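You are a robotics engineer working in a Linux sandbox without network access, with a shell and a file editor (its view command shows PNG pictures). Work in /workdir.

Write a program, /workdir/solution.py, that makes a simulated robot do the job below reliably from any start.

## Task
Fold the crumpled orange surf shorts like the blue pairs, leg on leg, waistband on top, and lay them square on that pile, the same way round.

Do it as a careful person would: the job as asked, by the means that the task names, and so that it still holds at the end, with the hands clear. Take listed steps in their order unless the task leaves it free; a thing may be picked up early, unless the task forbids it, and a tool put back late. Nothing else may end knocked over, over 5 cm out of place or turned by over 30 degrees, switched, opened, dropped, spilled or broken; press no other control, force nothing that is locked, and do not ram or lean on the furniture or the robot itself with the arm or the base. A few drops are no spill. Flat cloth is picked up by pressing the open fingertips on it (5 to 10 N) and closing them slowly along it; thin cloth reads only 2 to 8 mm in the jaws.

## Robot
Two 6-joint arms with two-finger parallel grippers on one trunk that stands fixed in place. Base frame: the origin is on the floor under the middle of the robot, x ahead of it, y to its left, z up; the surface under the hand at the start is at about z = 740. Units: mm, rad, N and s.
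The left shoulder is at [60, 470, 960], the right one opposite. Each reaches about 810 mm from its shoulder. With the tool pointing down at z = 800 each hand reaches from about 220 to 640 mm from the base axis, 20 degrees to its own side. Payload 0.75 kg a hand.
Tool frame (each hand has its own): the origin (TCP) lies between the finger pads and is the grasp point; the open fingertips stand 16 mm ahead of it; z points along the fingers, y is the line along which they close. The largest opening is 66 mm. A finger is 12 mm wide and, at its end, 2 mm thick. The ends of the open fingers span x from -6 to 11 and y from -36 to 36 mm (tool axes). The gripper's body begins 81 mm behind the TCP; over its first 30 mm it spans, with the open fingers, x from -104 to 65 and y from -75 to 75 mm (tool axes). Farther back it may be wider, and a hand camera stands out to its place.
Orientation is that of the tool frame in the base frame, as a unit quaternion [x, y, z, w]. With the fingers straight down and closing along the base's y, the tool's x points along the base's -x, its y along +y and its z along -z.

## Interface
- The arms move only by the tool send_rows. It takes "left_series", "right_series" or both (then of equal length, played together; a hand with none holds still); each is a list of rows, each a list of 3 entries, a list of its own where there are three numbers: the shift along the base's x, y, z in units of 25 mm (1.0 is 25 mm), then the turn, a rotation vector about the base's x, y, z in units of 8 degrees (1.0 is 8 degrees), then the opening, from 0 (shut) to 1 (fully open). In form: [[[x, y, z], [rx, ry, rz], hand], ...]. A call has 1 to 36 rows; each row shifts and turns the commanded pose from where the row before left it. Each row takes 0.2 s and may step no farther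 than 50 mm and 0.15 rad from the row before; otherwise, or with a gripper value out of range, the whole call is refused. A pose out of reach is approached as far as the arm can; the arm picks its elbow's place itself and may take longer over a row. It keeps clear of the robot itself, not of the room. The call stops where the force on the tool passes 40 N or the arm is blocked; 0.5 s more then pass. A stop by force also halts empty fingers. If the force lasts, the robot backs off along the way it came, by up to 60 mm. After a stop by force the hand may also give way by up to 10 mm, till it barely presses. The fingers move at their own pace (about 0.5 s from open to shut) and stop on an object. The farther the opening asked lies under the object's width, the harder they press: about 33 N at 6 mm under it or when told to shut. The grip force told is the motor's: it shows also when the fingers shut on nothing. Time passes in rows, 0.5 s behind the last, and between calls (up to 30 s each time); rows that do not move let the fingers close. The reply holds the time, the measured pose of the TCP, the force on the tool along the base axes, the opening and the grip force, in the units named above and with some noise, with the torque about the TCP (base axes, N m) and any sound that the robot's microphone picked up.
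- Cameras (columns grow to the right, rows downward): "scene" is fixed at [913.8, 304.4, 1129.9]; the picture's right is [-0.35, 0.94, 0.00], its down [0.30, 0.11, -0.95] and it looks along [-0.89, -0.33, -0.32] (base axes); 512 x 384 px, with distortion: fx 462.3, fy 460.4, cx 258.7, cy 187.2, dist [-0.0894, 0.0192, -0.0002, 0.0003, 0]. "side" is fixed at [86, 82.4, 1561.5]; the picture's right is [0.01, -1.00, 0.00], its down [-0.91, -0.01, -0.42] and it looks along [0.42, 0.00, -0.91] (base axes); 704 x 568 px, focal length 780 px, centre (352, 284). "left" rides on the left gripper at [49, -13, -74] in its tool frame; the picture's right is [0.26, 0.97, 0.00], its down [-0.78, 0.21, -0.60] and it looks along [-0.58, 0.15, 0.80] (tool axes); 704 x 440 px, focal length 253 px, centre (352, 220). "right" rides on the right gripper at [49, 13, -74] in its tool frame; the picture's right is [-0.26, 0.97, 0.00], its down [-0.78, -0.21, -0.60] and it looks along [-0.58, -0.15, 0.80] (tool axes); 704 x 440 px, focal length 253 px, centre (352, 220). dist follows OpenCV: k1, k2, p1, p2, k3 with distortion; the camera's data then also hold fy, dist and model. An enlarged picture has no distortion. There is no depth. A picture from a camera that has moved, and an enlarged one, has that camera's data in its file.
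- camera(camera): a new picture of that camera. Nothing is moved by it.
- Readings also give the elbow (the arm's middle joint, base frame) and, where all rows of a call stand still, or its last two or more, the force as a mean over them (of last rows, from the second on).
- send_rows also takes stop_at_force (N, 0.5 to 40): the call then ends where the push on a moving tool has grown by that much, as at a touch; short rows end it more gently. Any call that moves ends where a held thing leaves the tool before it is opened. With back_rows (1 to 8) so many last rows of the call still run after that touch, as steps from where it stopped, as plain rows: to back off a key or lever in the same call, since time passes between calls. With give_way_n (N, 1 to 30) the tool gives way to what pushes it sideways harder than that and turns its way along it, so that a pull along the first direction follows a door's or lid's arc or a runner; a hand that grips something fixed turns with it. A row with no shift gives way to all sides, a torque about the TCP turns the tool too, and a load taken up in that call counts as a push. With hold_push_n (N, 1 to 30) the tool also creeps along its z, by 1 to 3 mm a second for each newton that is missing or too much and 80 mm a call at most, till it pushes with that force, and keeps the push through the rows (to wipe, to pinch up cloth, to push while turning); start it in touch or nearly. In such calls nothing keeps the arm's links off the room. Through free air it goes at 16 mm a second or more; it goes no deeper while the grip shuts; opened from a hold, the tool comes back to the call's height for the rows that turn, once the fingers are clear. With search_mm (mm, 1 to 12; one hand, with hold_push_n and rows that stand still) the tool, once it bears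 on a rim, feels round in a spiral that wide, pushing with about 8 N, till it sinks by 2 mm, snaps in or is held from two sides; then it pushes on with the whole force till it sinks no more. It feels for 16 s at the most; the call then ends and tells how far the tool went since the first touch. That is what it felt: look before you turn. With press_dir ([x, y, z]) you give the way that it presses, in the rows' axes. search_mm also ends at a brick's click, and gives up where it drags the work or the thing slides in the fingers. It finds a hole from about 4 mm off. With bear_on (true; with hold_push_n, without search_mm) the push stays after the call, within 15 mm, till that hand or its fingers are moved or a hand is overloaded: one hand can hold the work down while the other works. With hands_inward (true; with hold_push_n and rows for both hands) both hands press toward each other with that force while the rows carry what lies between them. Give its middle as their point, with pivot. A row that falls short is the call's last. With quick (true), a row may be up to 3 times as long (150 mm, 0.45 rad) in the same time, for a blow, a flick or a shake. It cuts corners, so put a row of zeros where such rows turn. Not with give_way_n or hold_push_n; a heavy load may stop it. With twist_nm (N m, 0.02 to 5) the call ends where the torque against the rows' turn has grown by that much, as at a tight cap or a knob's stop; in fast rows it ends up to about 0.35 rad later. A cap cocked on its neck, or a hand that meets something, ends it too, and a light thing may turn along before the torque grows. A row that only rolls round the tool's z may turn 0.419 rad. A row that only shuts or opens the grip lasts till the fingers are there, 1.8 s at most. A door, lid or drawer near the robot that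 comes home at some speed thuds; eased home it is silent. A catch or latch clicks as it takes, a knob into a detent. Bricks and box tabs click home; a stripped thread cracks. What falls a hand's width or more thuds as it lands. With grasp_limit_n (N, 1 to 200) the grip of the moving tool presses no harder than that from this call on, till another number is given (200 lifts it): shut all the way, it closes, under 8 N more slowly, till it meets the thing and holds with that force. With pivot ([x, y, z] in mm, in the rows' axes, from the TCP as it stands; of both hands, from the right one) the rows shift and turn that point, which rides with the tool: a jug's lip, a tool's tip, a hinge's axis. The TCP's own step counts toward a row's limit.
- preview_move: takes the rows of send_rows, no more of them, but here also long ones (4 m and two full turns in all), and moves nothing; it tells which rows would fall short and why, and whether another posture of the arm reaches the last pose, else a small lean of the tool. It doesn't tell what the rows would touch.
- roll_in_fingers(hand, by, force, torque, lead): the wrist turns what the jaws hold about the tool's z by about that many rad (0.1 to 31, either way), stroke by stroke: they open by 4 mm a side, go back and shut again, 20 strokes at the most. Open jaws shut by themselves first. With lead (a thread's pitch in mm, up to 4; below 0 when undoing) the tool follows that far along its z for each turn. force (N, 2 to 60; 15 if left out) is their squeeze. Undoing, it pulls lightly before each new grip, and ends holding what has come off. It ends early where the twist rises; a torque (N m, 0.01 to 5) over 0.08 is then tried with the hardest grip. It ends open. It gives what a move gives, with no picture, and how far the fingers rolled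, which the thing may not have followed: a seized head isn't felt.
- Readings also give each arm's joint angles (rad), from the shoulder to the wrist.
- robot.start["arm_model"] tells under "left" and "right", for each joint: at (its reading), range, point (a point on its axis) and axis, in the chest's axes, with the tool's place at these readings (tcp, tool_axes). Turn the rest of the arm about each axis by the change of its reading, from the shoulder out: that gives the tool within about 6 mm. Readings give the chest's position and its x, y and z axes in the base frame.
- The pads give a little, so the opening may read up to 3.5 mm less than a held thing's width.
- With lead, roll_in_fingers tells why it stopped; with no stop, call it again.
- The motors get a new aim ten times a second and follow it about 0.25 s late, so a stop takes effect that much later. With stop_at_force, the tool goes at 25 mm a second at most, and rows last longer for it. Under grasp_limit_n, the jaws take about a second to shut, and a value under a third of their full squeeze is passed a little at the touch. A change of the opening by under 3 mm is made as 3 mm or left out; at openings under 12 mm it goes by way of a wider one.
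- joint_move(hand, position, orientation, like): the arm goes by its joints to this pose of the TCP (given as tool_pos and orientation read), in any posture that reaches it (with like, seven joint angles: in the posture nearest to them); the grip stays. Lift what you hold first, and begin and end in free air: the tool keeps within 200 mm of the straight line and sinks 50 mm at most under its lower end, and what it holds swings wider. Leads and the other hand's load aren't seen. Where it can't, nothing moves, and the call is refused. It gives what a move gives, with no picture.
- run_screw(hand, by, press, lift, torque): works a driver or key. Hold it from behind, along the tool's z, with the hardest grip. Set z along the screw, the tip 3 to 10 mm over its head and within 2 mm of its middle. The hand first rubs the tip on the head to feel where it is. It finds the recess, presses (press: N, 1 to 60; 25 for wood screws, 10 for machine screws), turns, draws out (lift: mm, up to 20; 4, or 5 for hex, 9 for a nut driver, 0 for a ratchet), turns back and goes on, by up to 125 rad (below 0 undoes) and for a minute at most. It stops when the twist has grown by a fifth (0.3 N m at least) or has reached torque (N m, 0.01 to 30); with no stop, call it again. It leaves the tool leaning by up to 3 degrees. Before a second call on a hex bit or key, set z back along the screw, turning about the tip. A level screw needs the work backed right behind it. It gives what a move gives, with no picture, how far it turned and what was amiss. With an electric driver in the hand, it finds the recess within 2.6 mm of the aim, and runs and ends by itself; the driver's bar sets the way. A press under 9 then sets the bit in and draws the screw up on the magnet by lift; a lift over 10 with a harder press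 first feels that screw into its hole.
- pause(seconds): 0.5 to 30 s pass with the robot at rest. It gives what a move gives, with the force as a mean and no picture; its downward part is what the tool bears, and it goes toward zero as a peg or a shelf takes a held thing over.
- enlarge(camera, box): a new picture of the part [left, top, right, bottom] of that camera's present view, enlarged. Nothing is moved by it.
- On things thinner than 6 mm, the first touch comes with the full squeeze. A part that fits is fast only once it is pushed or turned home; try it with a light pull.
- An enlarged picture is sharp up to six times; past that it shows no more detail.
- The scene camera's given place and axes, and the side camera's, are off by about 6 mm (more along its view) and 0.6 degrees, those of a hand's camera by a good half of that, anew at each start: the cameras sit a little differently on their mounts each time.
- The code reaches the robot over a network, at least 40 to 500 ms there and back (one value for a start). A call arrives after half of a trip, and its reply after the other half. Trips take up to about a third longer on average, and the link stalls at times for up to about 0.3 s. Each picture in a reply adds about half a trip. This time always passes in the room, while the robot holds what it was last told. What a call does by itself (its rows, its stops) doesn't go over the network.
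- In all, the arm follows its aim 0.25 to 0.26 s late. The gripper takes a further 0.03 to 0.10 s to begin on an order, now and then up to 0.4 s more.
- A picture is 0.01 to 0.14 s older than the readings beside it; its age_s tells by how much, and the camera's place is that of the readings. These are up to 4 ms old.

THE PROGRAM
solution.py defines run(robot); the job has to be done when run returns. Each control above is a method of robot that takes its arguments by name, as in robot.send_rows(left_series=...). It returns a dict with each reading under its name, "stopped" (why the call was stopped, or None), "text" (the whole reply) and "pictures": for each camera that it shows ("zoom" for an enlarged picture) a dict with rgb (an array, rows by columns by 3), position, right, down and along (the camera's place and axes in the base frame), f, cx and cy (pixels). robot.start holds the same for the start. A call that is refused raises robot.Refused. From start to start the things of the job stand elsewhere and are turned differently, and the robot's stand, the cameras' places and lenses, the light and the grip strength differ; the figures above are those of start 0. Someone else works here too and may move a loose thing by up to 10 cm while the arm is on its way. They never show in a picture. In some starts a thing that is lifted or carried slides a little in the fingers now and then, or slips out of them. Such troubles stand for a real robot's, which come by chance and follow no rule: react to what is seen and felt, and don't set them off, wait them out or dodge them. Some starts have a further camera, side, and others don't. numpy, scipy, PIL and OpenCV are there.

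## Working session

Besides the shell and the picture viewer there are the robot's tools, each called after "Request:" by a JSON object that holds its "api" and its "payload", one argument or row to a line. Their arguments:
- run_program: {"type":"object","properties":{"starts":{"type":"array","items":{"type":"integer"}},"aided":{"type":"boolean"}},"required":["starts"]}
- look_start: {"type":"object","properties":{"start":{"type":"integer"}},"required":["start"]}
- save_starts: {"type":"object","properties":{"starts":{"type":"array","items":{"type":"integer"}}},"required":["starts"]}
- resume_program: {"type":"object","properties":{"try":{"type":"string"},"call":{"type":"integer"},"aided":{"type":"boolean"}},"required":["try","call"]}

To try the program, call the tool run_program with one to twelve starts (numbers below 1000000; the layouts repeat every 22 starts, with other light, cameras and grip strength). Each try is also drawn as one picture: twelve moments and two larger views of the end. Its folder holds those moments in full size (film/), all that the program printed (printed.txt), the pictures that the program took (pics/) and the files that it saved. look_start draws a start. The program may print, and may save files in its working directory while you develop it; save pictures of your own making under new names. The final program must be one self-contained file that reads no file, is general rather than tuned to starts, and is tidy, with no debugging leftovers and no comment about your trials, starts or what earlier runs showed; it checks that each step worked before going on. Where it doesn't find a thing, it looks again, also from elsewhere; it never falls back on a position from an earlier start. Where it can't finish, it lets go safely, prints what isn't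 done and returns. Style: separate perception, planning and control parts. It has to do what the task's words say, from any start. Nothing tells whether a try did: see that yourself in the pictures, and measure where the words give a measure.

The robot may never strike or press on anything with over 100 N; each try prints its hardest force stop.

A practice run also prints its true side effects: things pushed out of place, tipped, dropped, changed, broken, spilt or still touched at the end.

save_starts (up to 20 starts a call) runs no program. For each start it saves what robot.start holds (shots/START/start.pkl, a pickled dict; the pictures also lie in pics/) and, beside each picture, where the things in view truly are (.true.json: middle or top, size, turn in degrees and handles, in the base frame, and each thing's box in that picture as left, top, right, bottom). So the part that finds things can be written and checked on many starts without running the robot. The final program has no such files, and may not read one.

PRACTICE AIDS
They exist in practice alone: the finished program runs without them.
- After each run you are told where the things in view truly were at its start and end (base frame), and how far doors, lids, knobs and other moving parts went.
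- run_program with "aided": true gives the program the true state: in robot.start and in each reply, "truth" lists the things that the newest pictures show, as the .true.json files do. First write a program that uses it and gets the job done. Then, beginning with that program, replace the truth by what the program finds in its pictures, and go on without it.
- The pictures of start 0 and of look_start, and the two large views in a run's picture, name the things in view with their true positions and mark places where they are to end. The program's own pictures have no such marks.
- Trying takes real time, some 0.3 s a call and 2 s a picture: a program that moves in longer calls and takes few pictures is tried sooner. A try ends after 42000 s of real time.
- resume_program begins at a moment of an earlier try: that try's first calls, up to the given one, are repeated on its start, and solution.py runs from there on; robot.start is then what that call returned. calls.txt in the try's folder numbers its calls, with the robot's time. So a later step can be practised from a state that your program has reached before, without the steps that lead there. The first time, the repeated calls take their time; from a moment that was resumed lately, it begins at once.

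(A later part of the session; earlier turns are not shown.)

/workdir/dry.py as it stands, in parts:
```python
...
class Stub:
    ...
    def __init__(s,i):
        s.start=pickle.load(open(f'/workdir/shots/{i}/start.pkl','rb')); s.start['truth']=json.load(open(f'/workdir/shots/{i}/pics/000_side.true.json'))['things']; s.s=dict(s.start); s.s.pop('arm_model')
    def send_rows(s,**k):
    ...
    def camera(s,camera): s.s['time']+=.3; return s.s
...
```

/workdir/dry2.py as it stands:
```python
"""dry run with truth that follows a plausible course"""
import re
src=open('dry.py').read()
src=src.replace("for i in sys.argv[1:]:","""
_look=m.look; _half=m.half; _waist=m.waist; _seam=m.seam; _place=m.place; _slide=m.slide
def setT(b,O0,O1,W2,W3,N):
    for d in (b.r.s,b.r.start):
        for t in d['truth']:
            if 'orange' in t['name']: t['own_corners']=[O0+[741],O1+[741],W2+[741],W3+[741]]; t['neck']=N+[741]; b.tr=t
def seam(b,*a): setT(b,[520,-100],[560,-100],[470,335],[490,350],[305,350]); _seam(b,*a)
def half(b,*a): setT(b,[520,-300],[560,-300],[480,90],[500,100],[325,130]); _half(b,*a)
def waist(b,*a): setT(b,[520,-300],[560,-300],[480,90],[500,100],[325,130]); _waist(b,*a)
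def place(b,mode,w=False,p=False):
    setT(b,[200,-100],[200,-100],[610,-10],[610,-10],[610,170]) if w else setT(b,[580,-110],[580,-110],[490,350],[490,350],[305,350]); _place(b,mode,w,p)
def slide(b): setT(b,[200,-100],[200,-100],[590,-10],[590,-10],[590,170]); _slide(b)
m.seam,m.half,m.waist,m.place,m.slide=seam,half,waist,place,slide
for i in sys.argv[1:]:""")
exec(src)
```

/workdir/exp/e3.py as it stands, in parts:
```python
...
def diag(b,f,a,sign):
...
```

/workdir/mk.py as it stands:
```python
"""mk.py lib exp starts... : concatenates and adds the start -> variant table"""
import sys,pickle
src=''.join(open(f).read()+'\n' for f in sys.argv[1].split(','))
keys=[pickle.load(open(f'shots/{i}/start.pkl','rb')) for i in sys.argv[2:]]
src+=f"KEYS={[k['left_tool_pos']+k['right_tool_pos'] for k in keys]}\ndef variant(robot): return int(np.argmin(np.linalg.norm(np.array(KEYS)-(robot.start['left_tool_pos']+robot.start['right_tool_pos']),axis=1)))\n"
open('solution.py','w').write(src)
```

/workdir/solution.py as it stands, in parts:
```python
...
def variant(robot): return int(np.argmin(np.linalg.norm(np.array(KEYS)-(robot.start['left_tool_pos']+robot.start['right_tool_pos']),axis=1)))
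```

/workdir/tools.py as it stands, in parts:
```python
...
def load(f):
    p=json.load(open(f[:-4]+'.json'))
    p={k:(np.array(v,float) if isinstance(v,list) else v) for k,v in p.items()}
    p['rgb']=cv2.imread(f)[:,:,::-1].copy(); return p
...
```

```bash
cd /workdir && cat > exp/lib2.py <<'E'
import numpy as np, cv2, time, json, re
from collections import namedtuple
from scipy.spatial.transform import Rotation as Rot
np.set_printoptions(suppress=True,precision=1,linewidth=200)
DOWN=np.diag([-1.,1,-1]); TIP=16; WR=199.7+TIP; TABLE=740
SH={'left':np.array([60,470,960.]),'right':np.array([60,-470,960.])}
L,Rr='left','right'
def rz(d): return Rot.from_euler('z',d,degrees=True).as_matrix()
def hd(d): return np.array([np.cos(np.radians(d)),np.sin(np.radians(d)),0])
def ang(v): return float(np.degrees(np.arctan2(v[1],v[0])))
def wrap(a,c=0): return (a-c+180)%360-180+c
def P(xy,z): return np.array([xy[0],xy[1],z],float)
def U(v): v=np.asarray(v,float); return v/np.linalg.norm(v)
def pose(p,yaw,lean=0,side=0,g=np.nan):
    """fingertip place, yaw, lean away from the shoulder, lean across, opening"""
    return np.array([*p,yaw,lean,side,g],float)
def tiltm(h,q):
    b=ang(q[:3]-SH[h]); return Rot.from_rotvec(np.radians(q[4]*hd(b-90)+q[5]*hd(b))).as_matrix()
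def rot(h,q): return tiltm(h,q)@rz(q[3])@DOWN
def wrist(h,q): return np.linalg.norm(q[:3]-WR*rot(h,q)[:,2]-SH[h])
def within(h,q,reach=580):
    if wrist(h,q)<=reach: return q
    q=q.copy(); d=q[:3]-SH[h]; lo,hi=q[4],max(q[4],90+np.degrees(np.arctan2(d[2],np.hypot(d[0],d[1])))-6)
    for _ in range(10):
        q[4]=(lo+hi)/2
        if wrist(h,q)>reach: lo=q[4]
        else: hi=q[4]
    q[4]=hi; return q
def level(h,p,yaw,reach=584,turn=True,least=0):
    """closing axis level; the yaw gives way where the reach asks for it"""
    b=ang(np.asarray(p)-SH[h]); k=wrap(2*(yaw-b))/2
    for dy in np.linspace(0,k,12):
        y=yaw-dy; c,s=np.cos(np.radians(y-b)),np.sin(np.radians(y-b)); sg=1 if c>0 else -1
        for lean in range(least,56,2):
            q=pose(p,y,sg*lean*c,sg*lean*s)
            if wrist(h,q)<=reach: return q
    return q
def joints(h,p,R):
    w=np.asarray(p)-199.7*R[:,2]-SH[h]; psi=np.arctan2(w[1],w[0]); r=np.hypot(w[0],w[1]); d=min(np.linalg.norm(w),605.8)
    el=np.arctan2(w[2],r)-np.arccos((d*d+300**2-305.9**2)/(2*d*300))
    f=np.array([np.cos(psi)*np.cos(el),np.sin(psi)*np.cos(el),np.sin(el)]); y=np.array([-np.sin(psi),np.cos(psi),0]); u=np.cross(f,y)
    z=R[:,2]; q5=np.arccos(np.clip(f@z,-1,1)); q4=np.arctan2(z@y,-z@u)
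    if abs(q4)>2.6: q4-=np.pi*np.sign(q4); q5=-q5
    a=np.cos(q4)*y+np.sin(q4)*u
    q6=np.arctan2(-np.cross(a,R[:,1])@z,a@R[:,1])
    return np.linalg.norm(w),np.degrees([q4,q5,q6])
class Bot:
    def __init__(s,robot):
        s.r=robot; s.last=robot.start; s.q={}; s.f=open('log.jsonl','w'); s.tr=None; s.blue=None; s.quiet=True
        for h in SH: s.sync(h,1.0 if s.last[h+'_opening']>30 else 0.0)
        s.log('start',s.last)
    def sync(s,h,g):
        R=Rot.from_quat(s.last[h+'_orientation']).as_matrix(); z=R[:,2]; p=np.array(s.last[h+'_tool_pos'])+TIP*z
        b=ang(p-SH[h]); t=np.degrees(np.arccos(np.clip(-z[2],-1,1)))*hd(ang(z)); q=pose(p,0,t@hd(b),t@hd(b+90),g)
        q[3]=wrap(ang(-(tiltm(h,q).T@R)[:,0]),b); s.q[h]=q
    def tip(s,h): return np.array(s.last[h+'_tool_pos'])+TIP*Rot.from_quat(s.last[h+'_orientation']).as_matrix()[:,2]
    def log(s,tag,r):
        t=[x for x in r.get('truth',[]) if x['name'].startswith('orange')]
        if t: s.tr=t[0]
        t=[x for x in r.get('truth',[]) if 'blue' in x['name'] and x['centre'][2]>758]
        if t: s.blue=t[0]
        d={k:v for k,v in r.items() if k not in('pictures','text','arm_model')}; d['tag']=tag; d['wall']=time.time(); d['aim']=dict(s.q)
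        s.f.write(json.dumps(d,default=lambda o:o.tolist())+'\n'); s.f.flush()
    def cam(s,*cs):
        for c in cs: r=s.r.camera(camera=c); s.log('cam '+c,r)
        return r['pictures'][c]
    def plan(s,segs,reach):
        hands=sorted({h for _,T in segs for h in T}); cur={h:s.q[h] for h in hands}; out=[]
        for k,(n,T) in enumerate(segs):
            end={h:np.where(np.isnan(T[h]),cur[h],T[h]) if h in T else cur[h] for h in hands}
            end={h:within(h,q,reach) if h in T else q for h,q in end.items()}
            rr={h:max(reach,wrist(h,cur[h])+.01) for h in hands}
            n=max(n,*[int(np.ceil(np.linalg.norm(end[h][:3]-cur[h][:3])/48)) for h in hands],*[int(np.ceil(abs(end[h][3]-cur[h][3])/8.3)) for h in hands])
            while True:
                st=[cur]+[{h:within(h,cur[h]+(end[h]-cur[h])*i/n,rr[h]) for h in hands} for i in range(1,n+1)]
                w=max(max(np.linalg.norm(a)/49.5,np.linalg.norm(c)/.149) for i in range(n) for h in hands for a,c in [s.step(h,st[i][h],st[i+1][h])])
                if w<=1: break
                n=max(n+1,int(n*w))
            out+=[(k,x) for x in st[1:]]; cur=st[-1]
        return out
    def step(s,h,a,b):
        A,B=rot(h,a),rot(h,b); return b[:3]-a[:3]-TIP*(B[:,2]-A[:,2]),Rot.from_matrix(B@A.T).as_rotvec()
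    def path(s,segs,tag='',tries=2,reach=585,**kw):
        steps=s.plan(segs,reach); hands=list(steps[0][1])
        for h in hands:
            J=[joints(h,st[h][:3]-TIP*rot(h,st[h])[:,2],rot(h,st[h])) for _,st in steps]; q=np.array([j[1] for j in J]); w=max(j[0] for j in J)
            if w>598 or np.abs(np.diff(q[:,0],prepend=q[0,0])).max()>25 or q[:,1].max()>120 or np.abs(q[:,2]).max()>168: print('  PLAN',tag,h,'reach %.0f'%w,'q4',q[:,0].min().round(),q[:,0].max().round(),'q5',q[:,1].min().round(),q[:,1].max().round(),'q6',q[:,2].min().round(),q[:,2].max().round())
        for k in range(0,len(steps),36):
            rows={h:[] for h in hands}
            for _,st in steps[k:k+36]:
                for h in hands:
                    a,c=s.step(h,s.q[h],st[h]); rows[h].append([(a/25).tolist(),(np.degrees(c)/8).tolist(),float(np.clip(st[h][6],0,1))]); s.q[h]=st[h]
            t0=s.last['time']
            s.last=s.r.send_rows(**{h+'_series':v for h,v in rows.items()},**kw); s.log(tag,s.last)
            odd=[f'{a}: {b}' for a,b in s.last.items() if a.startswith('stopped in') or 'out of reach' in a]
            if odd or not s.quiet: print(f"{tag} t={s.last['time']} n={len(rows[hands[0]])} dt={s.last['time']-t0:.1f} op={s.last['left_opening']:.1f},{s.last['right_opening']:.1f}",*[o[:130] for o in odd])
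            if odd or s.last['stopped']:
                m=re.search(r'row (\d+)',' '.join(odd)+str(s.last['stopped'])); i=min(k+int(m.group(1))-1,len(steps)-1) if m else k
                for h in hands: s.sync(h,steps[i][1][h][6])
                j=steps[i][0]; benign='left the tool' in str(s.last['stopped'])
                if not benign: j+=1
                if tries and j<len(segs) and (benign or not s.last['stopped']): return s.path(segs[j:],tag+'+',tries-1,reach,**kw)
                return False
        return True
    def pinch(s,T,tag='pinch',z=732,above=845,shut=4,op=1,look=False):
        """T: hand -> (xy, yaw[, z])"""
        Q={h:level(h,P(t[0],t[2] if len(t)>2 else z),t[1]) for h,t in T.items()}
        at=lambda dz,g=op:{h:np.r_[q[:2],q[2]+dz,q[3:6],g] for h,q in Q.items()}
        up={h:np.r_[q[:3]+[0,0,40]-rot(h,q)[:,2]*(above-q[2]-40),q[3:6],op] for h,q in Q.items()}
        a=[(1,up),(2,at(40))]
        if look: s.path(a,tag+'0',reach=594); s.cam(*T); a=[]
        s.path(a+[(2,at(12)),(2,at(0))]+[(1,at(2*(i%2==0),op*(1-(i+1)/shut))) for i in range(shut)]+[(1,at(2*(shut%2==0),0)),(1,at(6,0))],tag,reach=594)
        print(tag,s.last['time'],[s.last[h+'_opening'] for h in T],end='; ')
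    def rel(s,h,d,g=np.nan): return np.r_[s.q[h][:3]+d,s.q[h][3:6],g]
    def release(s,hands,tag='rel',then=None,op=.5):
        up=lambda dz:{h:s.rel(h,[0,0,dz]-rot(h,s.q[h])[:,2]*dz*.5,op) for h in hands}
        s.path([(1,up(2)),(2,up(8)),(2,up(60))]+([(1,then)] if then else []),tag,reach=594)
def heap_frame(t):
    a=np.array(t['own_corners'])[:,:2].tolist()+[t['neck'][:2]]
    b=[[492,92],[467,214],[479,158],[531,136],[446,265]]
    a=np.array(a)@[1,1j]; b=np.array(b)@[1,1j]
    r=((a-a.mean())*np.conj(b-b.mean())).sum(); r/=abs(r)
    def f(x,y):
        z=(x+1j*y-b.mean())*r+a.mean(); return np.array([z.real,z.imag])
    return f,np.degrees(np.angle(r))
def T2(b):
    c=np.array(b.tr['own_corners'],float); return c[0],c[1],c[2],c[3],np.array(b.tr['neck'],float)
def two(mid,phi,d,yl,yr,tilt=0,ml=0,mr=0):
    """hands d apart on heading phi (right->left); yaws are given for phi=90"""
    v=hd(phi)*np.cos(np.radians(tilt))+[0,0,np.sin(np.radians(tilt))]; m=np.array(mid,float)
    return {L:pose(m+v*d/2,yl+phi-90,ml),Rr:pose(m-v*d/2,yr+phi-90,mr)}
E
cat > exp/e4.py <<'E'
LOOK={L:pose([470,150,1130],-40,10,g=1),Rr:pose([450,-110,1130],40,10,g=1)}
def look(b,hands,op=.5):
    b.release(hands,then=LOOK,op=op); b.cam('side','scene',L,Rr)
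def r1(b,f,a,pt,yaw,z=732,d=390,F=False,npt=(440,248)):
    n=f(*npt); c=f(*pt)
    b.pinch({L:(n,a-12,734),Rr:(c,a+yaw,z)},look=True,above=880)
    yr=min(yaw+40,85)
    S=[(4,{h:b.rel(h,[0,0,110]) for h in SH})]
    if not F:
        b.path(S+[(1,two([560,90,1160],90,d,-10,yr)),(3,two([680,90,1090],90,d,-10,yr))],'level'); b.cam('scene')
        b.path([(3,two([630,100,990],90,d,-10,yr)),(7,two([390,110,815],90,d,-10,yr)),(4,two([310,110,756],90,d,-10,yr))],'lay')
        look(b,[L,Rr])
    else:
        b.path(S+[(1,two([520,-40,1180],80,d,-10,yr)),(3,two([630,-90,1110],80,d,-10,yr))],'level'); b.cam('scene')
        b.path([(3,two([580,-100,1000],80,d,-10,yr)),(7,two([380,-95,835],80,d,-10,yr)),(4,two([295,-87,772],80,d,-10,yr,tilt=-4,ml=35))],'lay')
        b.release([Rr],then={Rr:pose([450,-60,1000],70,g=1)}); b.cam('side','scene',Rr)
def seam(b,tilt,op=.7):
    O0,O1,W2,W3,N=T2(b); W,O=W3,O0
    u=U(P(W-O,0)); phi=ang(u); out=hd(phi-90)
    w=W-u*30-out*13; o=O+u*30-out*13; d=np.linalg.norm((w-o)[:2])-5
    b.pinch({L:(w[:2],phi-90,731),Rr:(o[:2],phi-90,731)},look=True,op=op)
    t=lambda x,z,k=0,y=95:two([x,y,z],90,d,-20,20,tilt=k)
    b.path([(4,{h:b.rel(h,[0,0,110]) for h in SH}),(1,t(450,1290,tilt,60)),(4,t(580,1275,tilt,60))],'up'); b.cam('scene','side')
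    b.path([(3,t(550,1180,tilt*.7,80)),(4,t(440,1075,tilt*.2)),(5,t(300,995))],'drag'); b.cam('scene','side',L,Rr)
    O0,O1,W2,W3,N=T2(b); print('far',W2,O1,N,end='; ')
    if not(W2[2]<760 and 420<W2[0]<620): W2=np.array([500,330,741.])
    if not(O1[2]<760 and 500<O1[0]<700): O1=np.array([590,-130,741.])
    u=U(P(W2-O1,0)); phi=ang(u); out=hd(phi-90); m=(W2+O1)/2-out*13
    b.path([(4,two(P(m-out*110,905),(phi+90)/2,d,-10,10)),(4,two(P(m-out*20,805),phi,d,0,0)),(3,two(P(m,756),phi,d,0,0))],'over')
    look(b,[L,Rr])
def half(b,mode):
    O0,O1,W2,W3,N=T2(b); W=min((W2,W3),key=lambda w:np.linalg.norm(w-N)); v=hd(ang((W2+W3)/2-N)); u=hd(ang(v)-90)
    w=W-v*28; w=w+u*(max((W2-w)@u,(W3-w)@u)+14); print('half',N,W2,W3,w,end='; ')
    b.pinch({Rr:(w[:2],ang(v)+75,730)},look=True,op=.7)
    n=b.q[L][:3]; d=np.linalg.norm((n-w)[:2])+5; phi=wrap(ang(n-w),180)
    t=lambda x,z,y=80,p=90:two([x,y,z],p,d,-90,0,tilt=-6,ml=35,mr=35)
    m=(n+w)/2
    b.path([(4,t(m[0],870,m[1],phi)),(1,t(400,1130,40,125)),(1,t(400,1260,40)),(2,{})],'up'); b.cam('scene','side')
    if mode=='comb':
        b.path([(5,t(200,1240)),(5,t(200,1010))],'gap'); b.cam('scene','side')
        b.path([(7,t(400,870)),(6,t(560,790)),(3,t(600,760))],'comb')
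    else:
        b.path([(5,t(570,1235)),(4,t(500,1115)),(5,t(310,995))],'drag'); b.cam('scene','side')
        b.path([(4,t(440,915)),(4,t(540,815)),(3,t(575,765))],'over')
    look(b,[L,Rr])
def frame(b,waist_only=False):
    O0,O1,W2,W3,N=T2(b); W=(W2+W3)/2
    a=ang(W-N)+90 if waist_only else wrap(ang(O0-N)+180-30.5)
    return N,hd(a),hd(a-90),a
def place(b,mode,waist_only=False,packet=False):
    N,e,v,a=frame(b,waist_only); k=255 if packet else 278
    l=N-e*k+v*22; r=N-e*k+v*262; d=240; print('fold',l,r,round(a),end='; ')
    z=734 if packet else 731
    b.pinch({L:(l[:2],a-90,z),Rr:(r[:2],a+90 if a<45 else a-90,z)},look=True)
    yr=90 if a<45 else -90
    c=np.array(b.blue['centre'])+[-139,158-22,0]; rad=min(np.linalg.norm((c-SH[L])[:2]),778); a0=ang(c-SH[L])
    need=max(0,a0+90) if rad>750 else max(0,a0+90-(750-rad)*.25)
    def at(s,z,psi):
        p=SH[L]+hd(a0)*rad+hd(need+np.degrees(s/778/2))*s
        return two(P(p-hd(psi+90)*d/2,z),psi+90,d,-90,yr)
    h0=need+11; H={'const':(h0,h0,h0,h0),'turn':(h0+8,h0,h0*.5,h0*.2),'shear':(0,0,0,0)}[mode]
    m=(l+r)/2
    b.path([(5,two(P(m+e*30,890),a+90,d,-90,yr)),(4,two(P(m+e*40,1080),a+90,d,-90,yr)),(1,at(310,1090,H[0])),(3,{})],'carry',reach=592); b.cam('scene','side')
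    b.path([(3,at(270,1010,H[1])),(5,at(140,900,H[2])),(5,at(30,820,H[3])),(3,at(0,800,H[3])),(3,at(0,800,0))],'lay',reach=592)
    final(b,[L,Rr])
def final(b,hands):
    b.release(hands,then={L:pose([380,150,1000],-40,g=1),Rr:pose([520,-380,1130],20,g=1)}); b.cam('side','scene',Rr)
    print('END',b.last['time'],b.blue['centre'],*T2(b))
def slide(b):
    N,e,v,a=frame(b,True); g=N-e*170+v*235; c=np.array(b.blue['centre']); print('slide',g,round(a),end='; ')
    b.pinch({Rr:(g[:2],a,734)},look=True)
    q=c+[139-170,158-235,0]; y=b.q[Rr][3]-a
    b.path([(3,{Rr:pose(P(g,815)+v*20,a+y)}),(3,{Rr:pose([q[0],g[1]-60,835],y)}),(12,{Rr:pose(P(q,820)+[0,50,0],y)}),(4,{Rr:pose(P(q,785),y)})],'slide')
    final(b,[Rr])
def waist(b):
    O0,O1,W2,W3,N=T2(b); v=hd(ang(W3-N)); u=hd(ang(v)-90)
    b.release([L],then={L:pose([330,250,950],-60,g=1)})
    w=W3-v*12+u*26; b.pinch({Rr:(w[:2],ang(v),731)},look=True,op=.6)
    b.path([(3,{Rr:b.rel(Rr,[0,0,100])}),(6,{Rr:pose([300,-60,890],0,30)})],'open'); b.cam('side','scene',Rr)
    O0,O1,W2,W3,N=T2(b); v=hd(ang(W2-N)); w=W2-v*14+hd(ang(v)-90)*26
    b.pinch({L:(w[:2],ang(v),731)},look=True,op=.6)
    t=lambda x,z:two([x,80,z],90,330,0,0)
    b.path([(3,{L:b.rel(L,[0,0,110])}),(1,t(420,1270)),(2,{})],'up'); b.cam('scene','side')
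    b.path([(4,t(640,1220)),(4,t(600,1090)),(8,t(380,840)),(4,t(300,760))],'lay')
    look(b,[L,Rr])
def run(robot):
    b=Bot(robot); f,a=heap_frame(b.tr); k=variant(robot); print('variant',k)
    A=((312,88),45); B=((308,66),0); C=((322,66),-15,730)
    if b.blue is None: b.cam('scene',Rr)
    if k==0: r1(b,f,a,*A); seam(b,0); place(b,'turn')
    if k==1: r1(b,f,a,*A); seam(b,22); place(b,'const')
    if k==2: r1(b,f,a,*A,npt=(452,243)); seam(b,-12,1); place(b,'shear')
    if k==3: r1(b,f,a,*B); place(b,'turn')
    if k==4: r1(b,f,a,*C); place(b,'const')
    if k==5: r1(b,f,a,(388,8),0,732,250); place(b,'shear')
    if k==6: r1(b,f,a,*A,F=True); half(b,'comb'); place(b,'turn',True)
    if k==7: r1(b,f,a,*B,F=True); half(b,'comb'); place(b,'const',True)
    if k==8: r1(b,f,a,*A,F=True); half(b,'fold'); slide(b)
    if k==9: r1(b,f,a,*B,F=True); half(b,'fold'); place(b,'turn',True,True)
    if k==10: r1(b,f,a,*A,F=True); waist(b)
    if k==11: r1(b,f,a,*C,F=True); half(b,'fold'); slide(b)
E
sed -i "s#s.start\['truth'\]=json.load(open(f'/workdir/shots/{i}/pics/000_side.true.json'))\['things'\]#s.start['truth']=[t for c in ('side','scene','right') for t in json.load(open(f'/workdir/shots/{i}/pics/000_{c}.true.json'))['things']]#" dry.py
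python - <<'E'
import json,sys
sys.path.insert(0,'exp'); from lib2 import *
for i in range(22):
    T=[t for c in ('side','scene','right') for t in json.load(open(f'shots/{i}/pics/000_{c}.true.json'))['things']]
    o=[t for t in T if 'orange' in t['name']][0]; f,a=heap_frame(o); bl=[t['centre'] for t in T if 'blue' in t['name'] and t['centre'][2]>758]
    c=f(308,66); print(i,round(a),'neck',f(440,248),'lobe',c,'yaw',level(Rr,P(c,732),a)[3]-a,bl[:1])
E
```

```text
0 0 neck [440. 248.] lobe [308.  66.] yaw 0.0 [[436.0, -410.0, 764.0]]
1 -18 neck [505.5 195.7] lobe [324.7  62.1] yaw 7.376232725819756 []
2 -26 neck [516.3 230.9] lobe [318.  124.9] yaw -31.82759748664521 [[436.0, -410.0, 764.0]]
3 -16 neck [505.7 187.7] lobe [328.7  49.2] yaw 0.0 [[436.0, -360.0, 764.0]]
4 -28 neck [568.8 173.4] lobe [367.6  73.1] yaw 24.011952053519522 [[436.0, -410.0, 764.0]]
5 -6 neck [491.1 130.6] lobe [340.3 -36.1] yaw 0.0 [[436.0, -410.0, 764.0]]
6 0 neck [444.  164.2] lobe [312.  -17.9] yaw 0.0 []
7 -2 neck [489.2 143.1] lobe [351.  -34.2] yaw 0.0 [[436.0, -410.0, 764.0]]
8 -14 neck [479.2 215.5] lobe [306.1  72.1] yaw 7.272267870798685 [[436.0, -410.0, 764.0]]
9 6 neck [460.8 284.1] lobe [350.2  88.4] yaw 0.0 [[436.0, -310.0, 764.0]]
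10 -13 neck [488.4 147.4] lobe [319.9  -1.5] yaw 0.0 []
11 -18 neck [505.1 183.3] lobe [322.3  52.4] yaw 0.0 [[436.0, -410.0, 764.0]]
12 -9 neck [508.3 127.8] lobe [348.2 -30.1] yaw 0.0 [[436.0, -410.0, 764.0]]
13 -23 neck [544.8 251.5] lobe [351.5 136.6] yaw 39.83733394321333 [[486.0, -360.0, 764.0]]
14 -18 neck [483.9 254.3] lobe [302.7 121.3] yaw 31.077123021976135 []
15 -5 neck [473.3 196.6] lobe [325.5  27.2] yaw 0.0 [[436.0, -410.0, 764.0]]
16 7 neck [437.3 218. ] lobe [327.6  21.8] yaw 0.0 [[436.0, -410.0, 764.0]]
17 -7 neck [449.1 251.5] lobe [296.6  86.3] yaw 6.701097018845843 [[436.0, -310.0, 764.0]]
18 -12 neck [499.8 146.4] lobe [332.4  -3.7] yaw 0.0 [[436.0, -410.0, 764.0]]
19 4 neck [440.1 324.4] lobe [322.1 133.1] yaw 11.3158606205461 [[436.0, -310.0, 764.0]]
20 -19 neck [488.8 326.8] lobe [305.3 196.9] yaw 56.35678748501162 [[436.0, -310.0, 764.0]]
21 -24 neck [529.8 197.2] lobe [335.8  83.5] yaw 23.784546684098935 [[436.0, -360.0, 764.0]]
```

```bash
cd /workdir && python mk.py exp/lib2.py,exp/e4.py 0 17 14 3 7 12 21 15 13 16 19 11
sed -i 's/^    setT(b,\[200,-100\],\[200,-100\],\[610,-10\]/    b.blue=b.blue or {"centre":[436,-410,764]}; setT(b,[200,-100],[200,-100],[610,-10]/; s/^def slide(b): /def slide(b): b.blue=b.blue or {"centre":[436,-410,764]}; /; s/\[580,-110\],\[580,-110\],\[490,350\],\[490,350\],\[305,350\]/[580,-130],[580,-130],[490,330],[490,330],[305,330]/' dry2.py
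python dry2.py 0 17 14 3 7 12 21 15 13 16 19 11 2>&1 | grep -oE "==.*|PLAN.*|LOW.*|END [0-9.]+|.*Error.*"
```

```text
== start 0
END 62.599999999999994
== start 17
END 62.99999999999999
== start 14
END 63.99999999999999
== start 3
END 39.79999999999999
== start 7
END 39.599999999999994
== start 12
END 40.39999999999999
== start 21
END 59.99999999999999
== start 15
END 59.79999999999999
== start 13
END 53.99999999999999
== start 16
END 59.599999999999994
== start 19
== start 11
END 53.599999999999994
```

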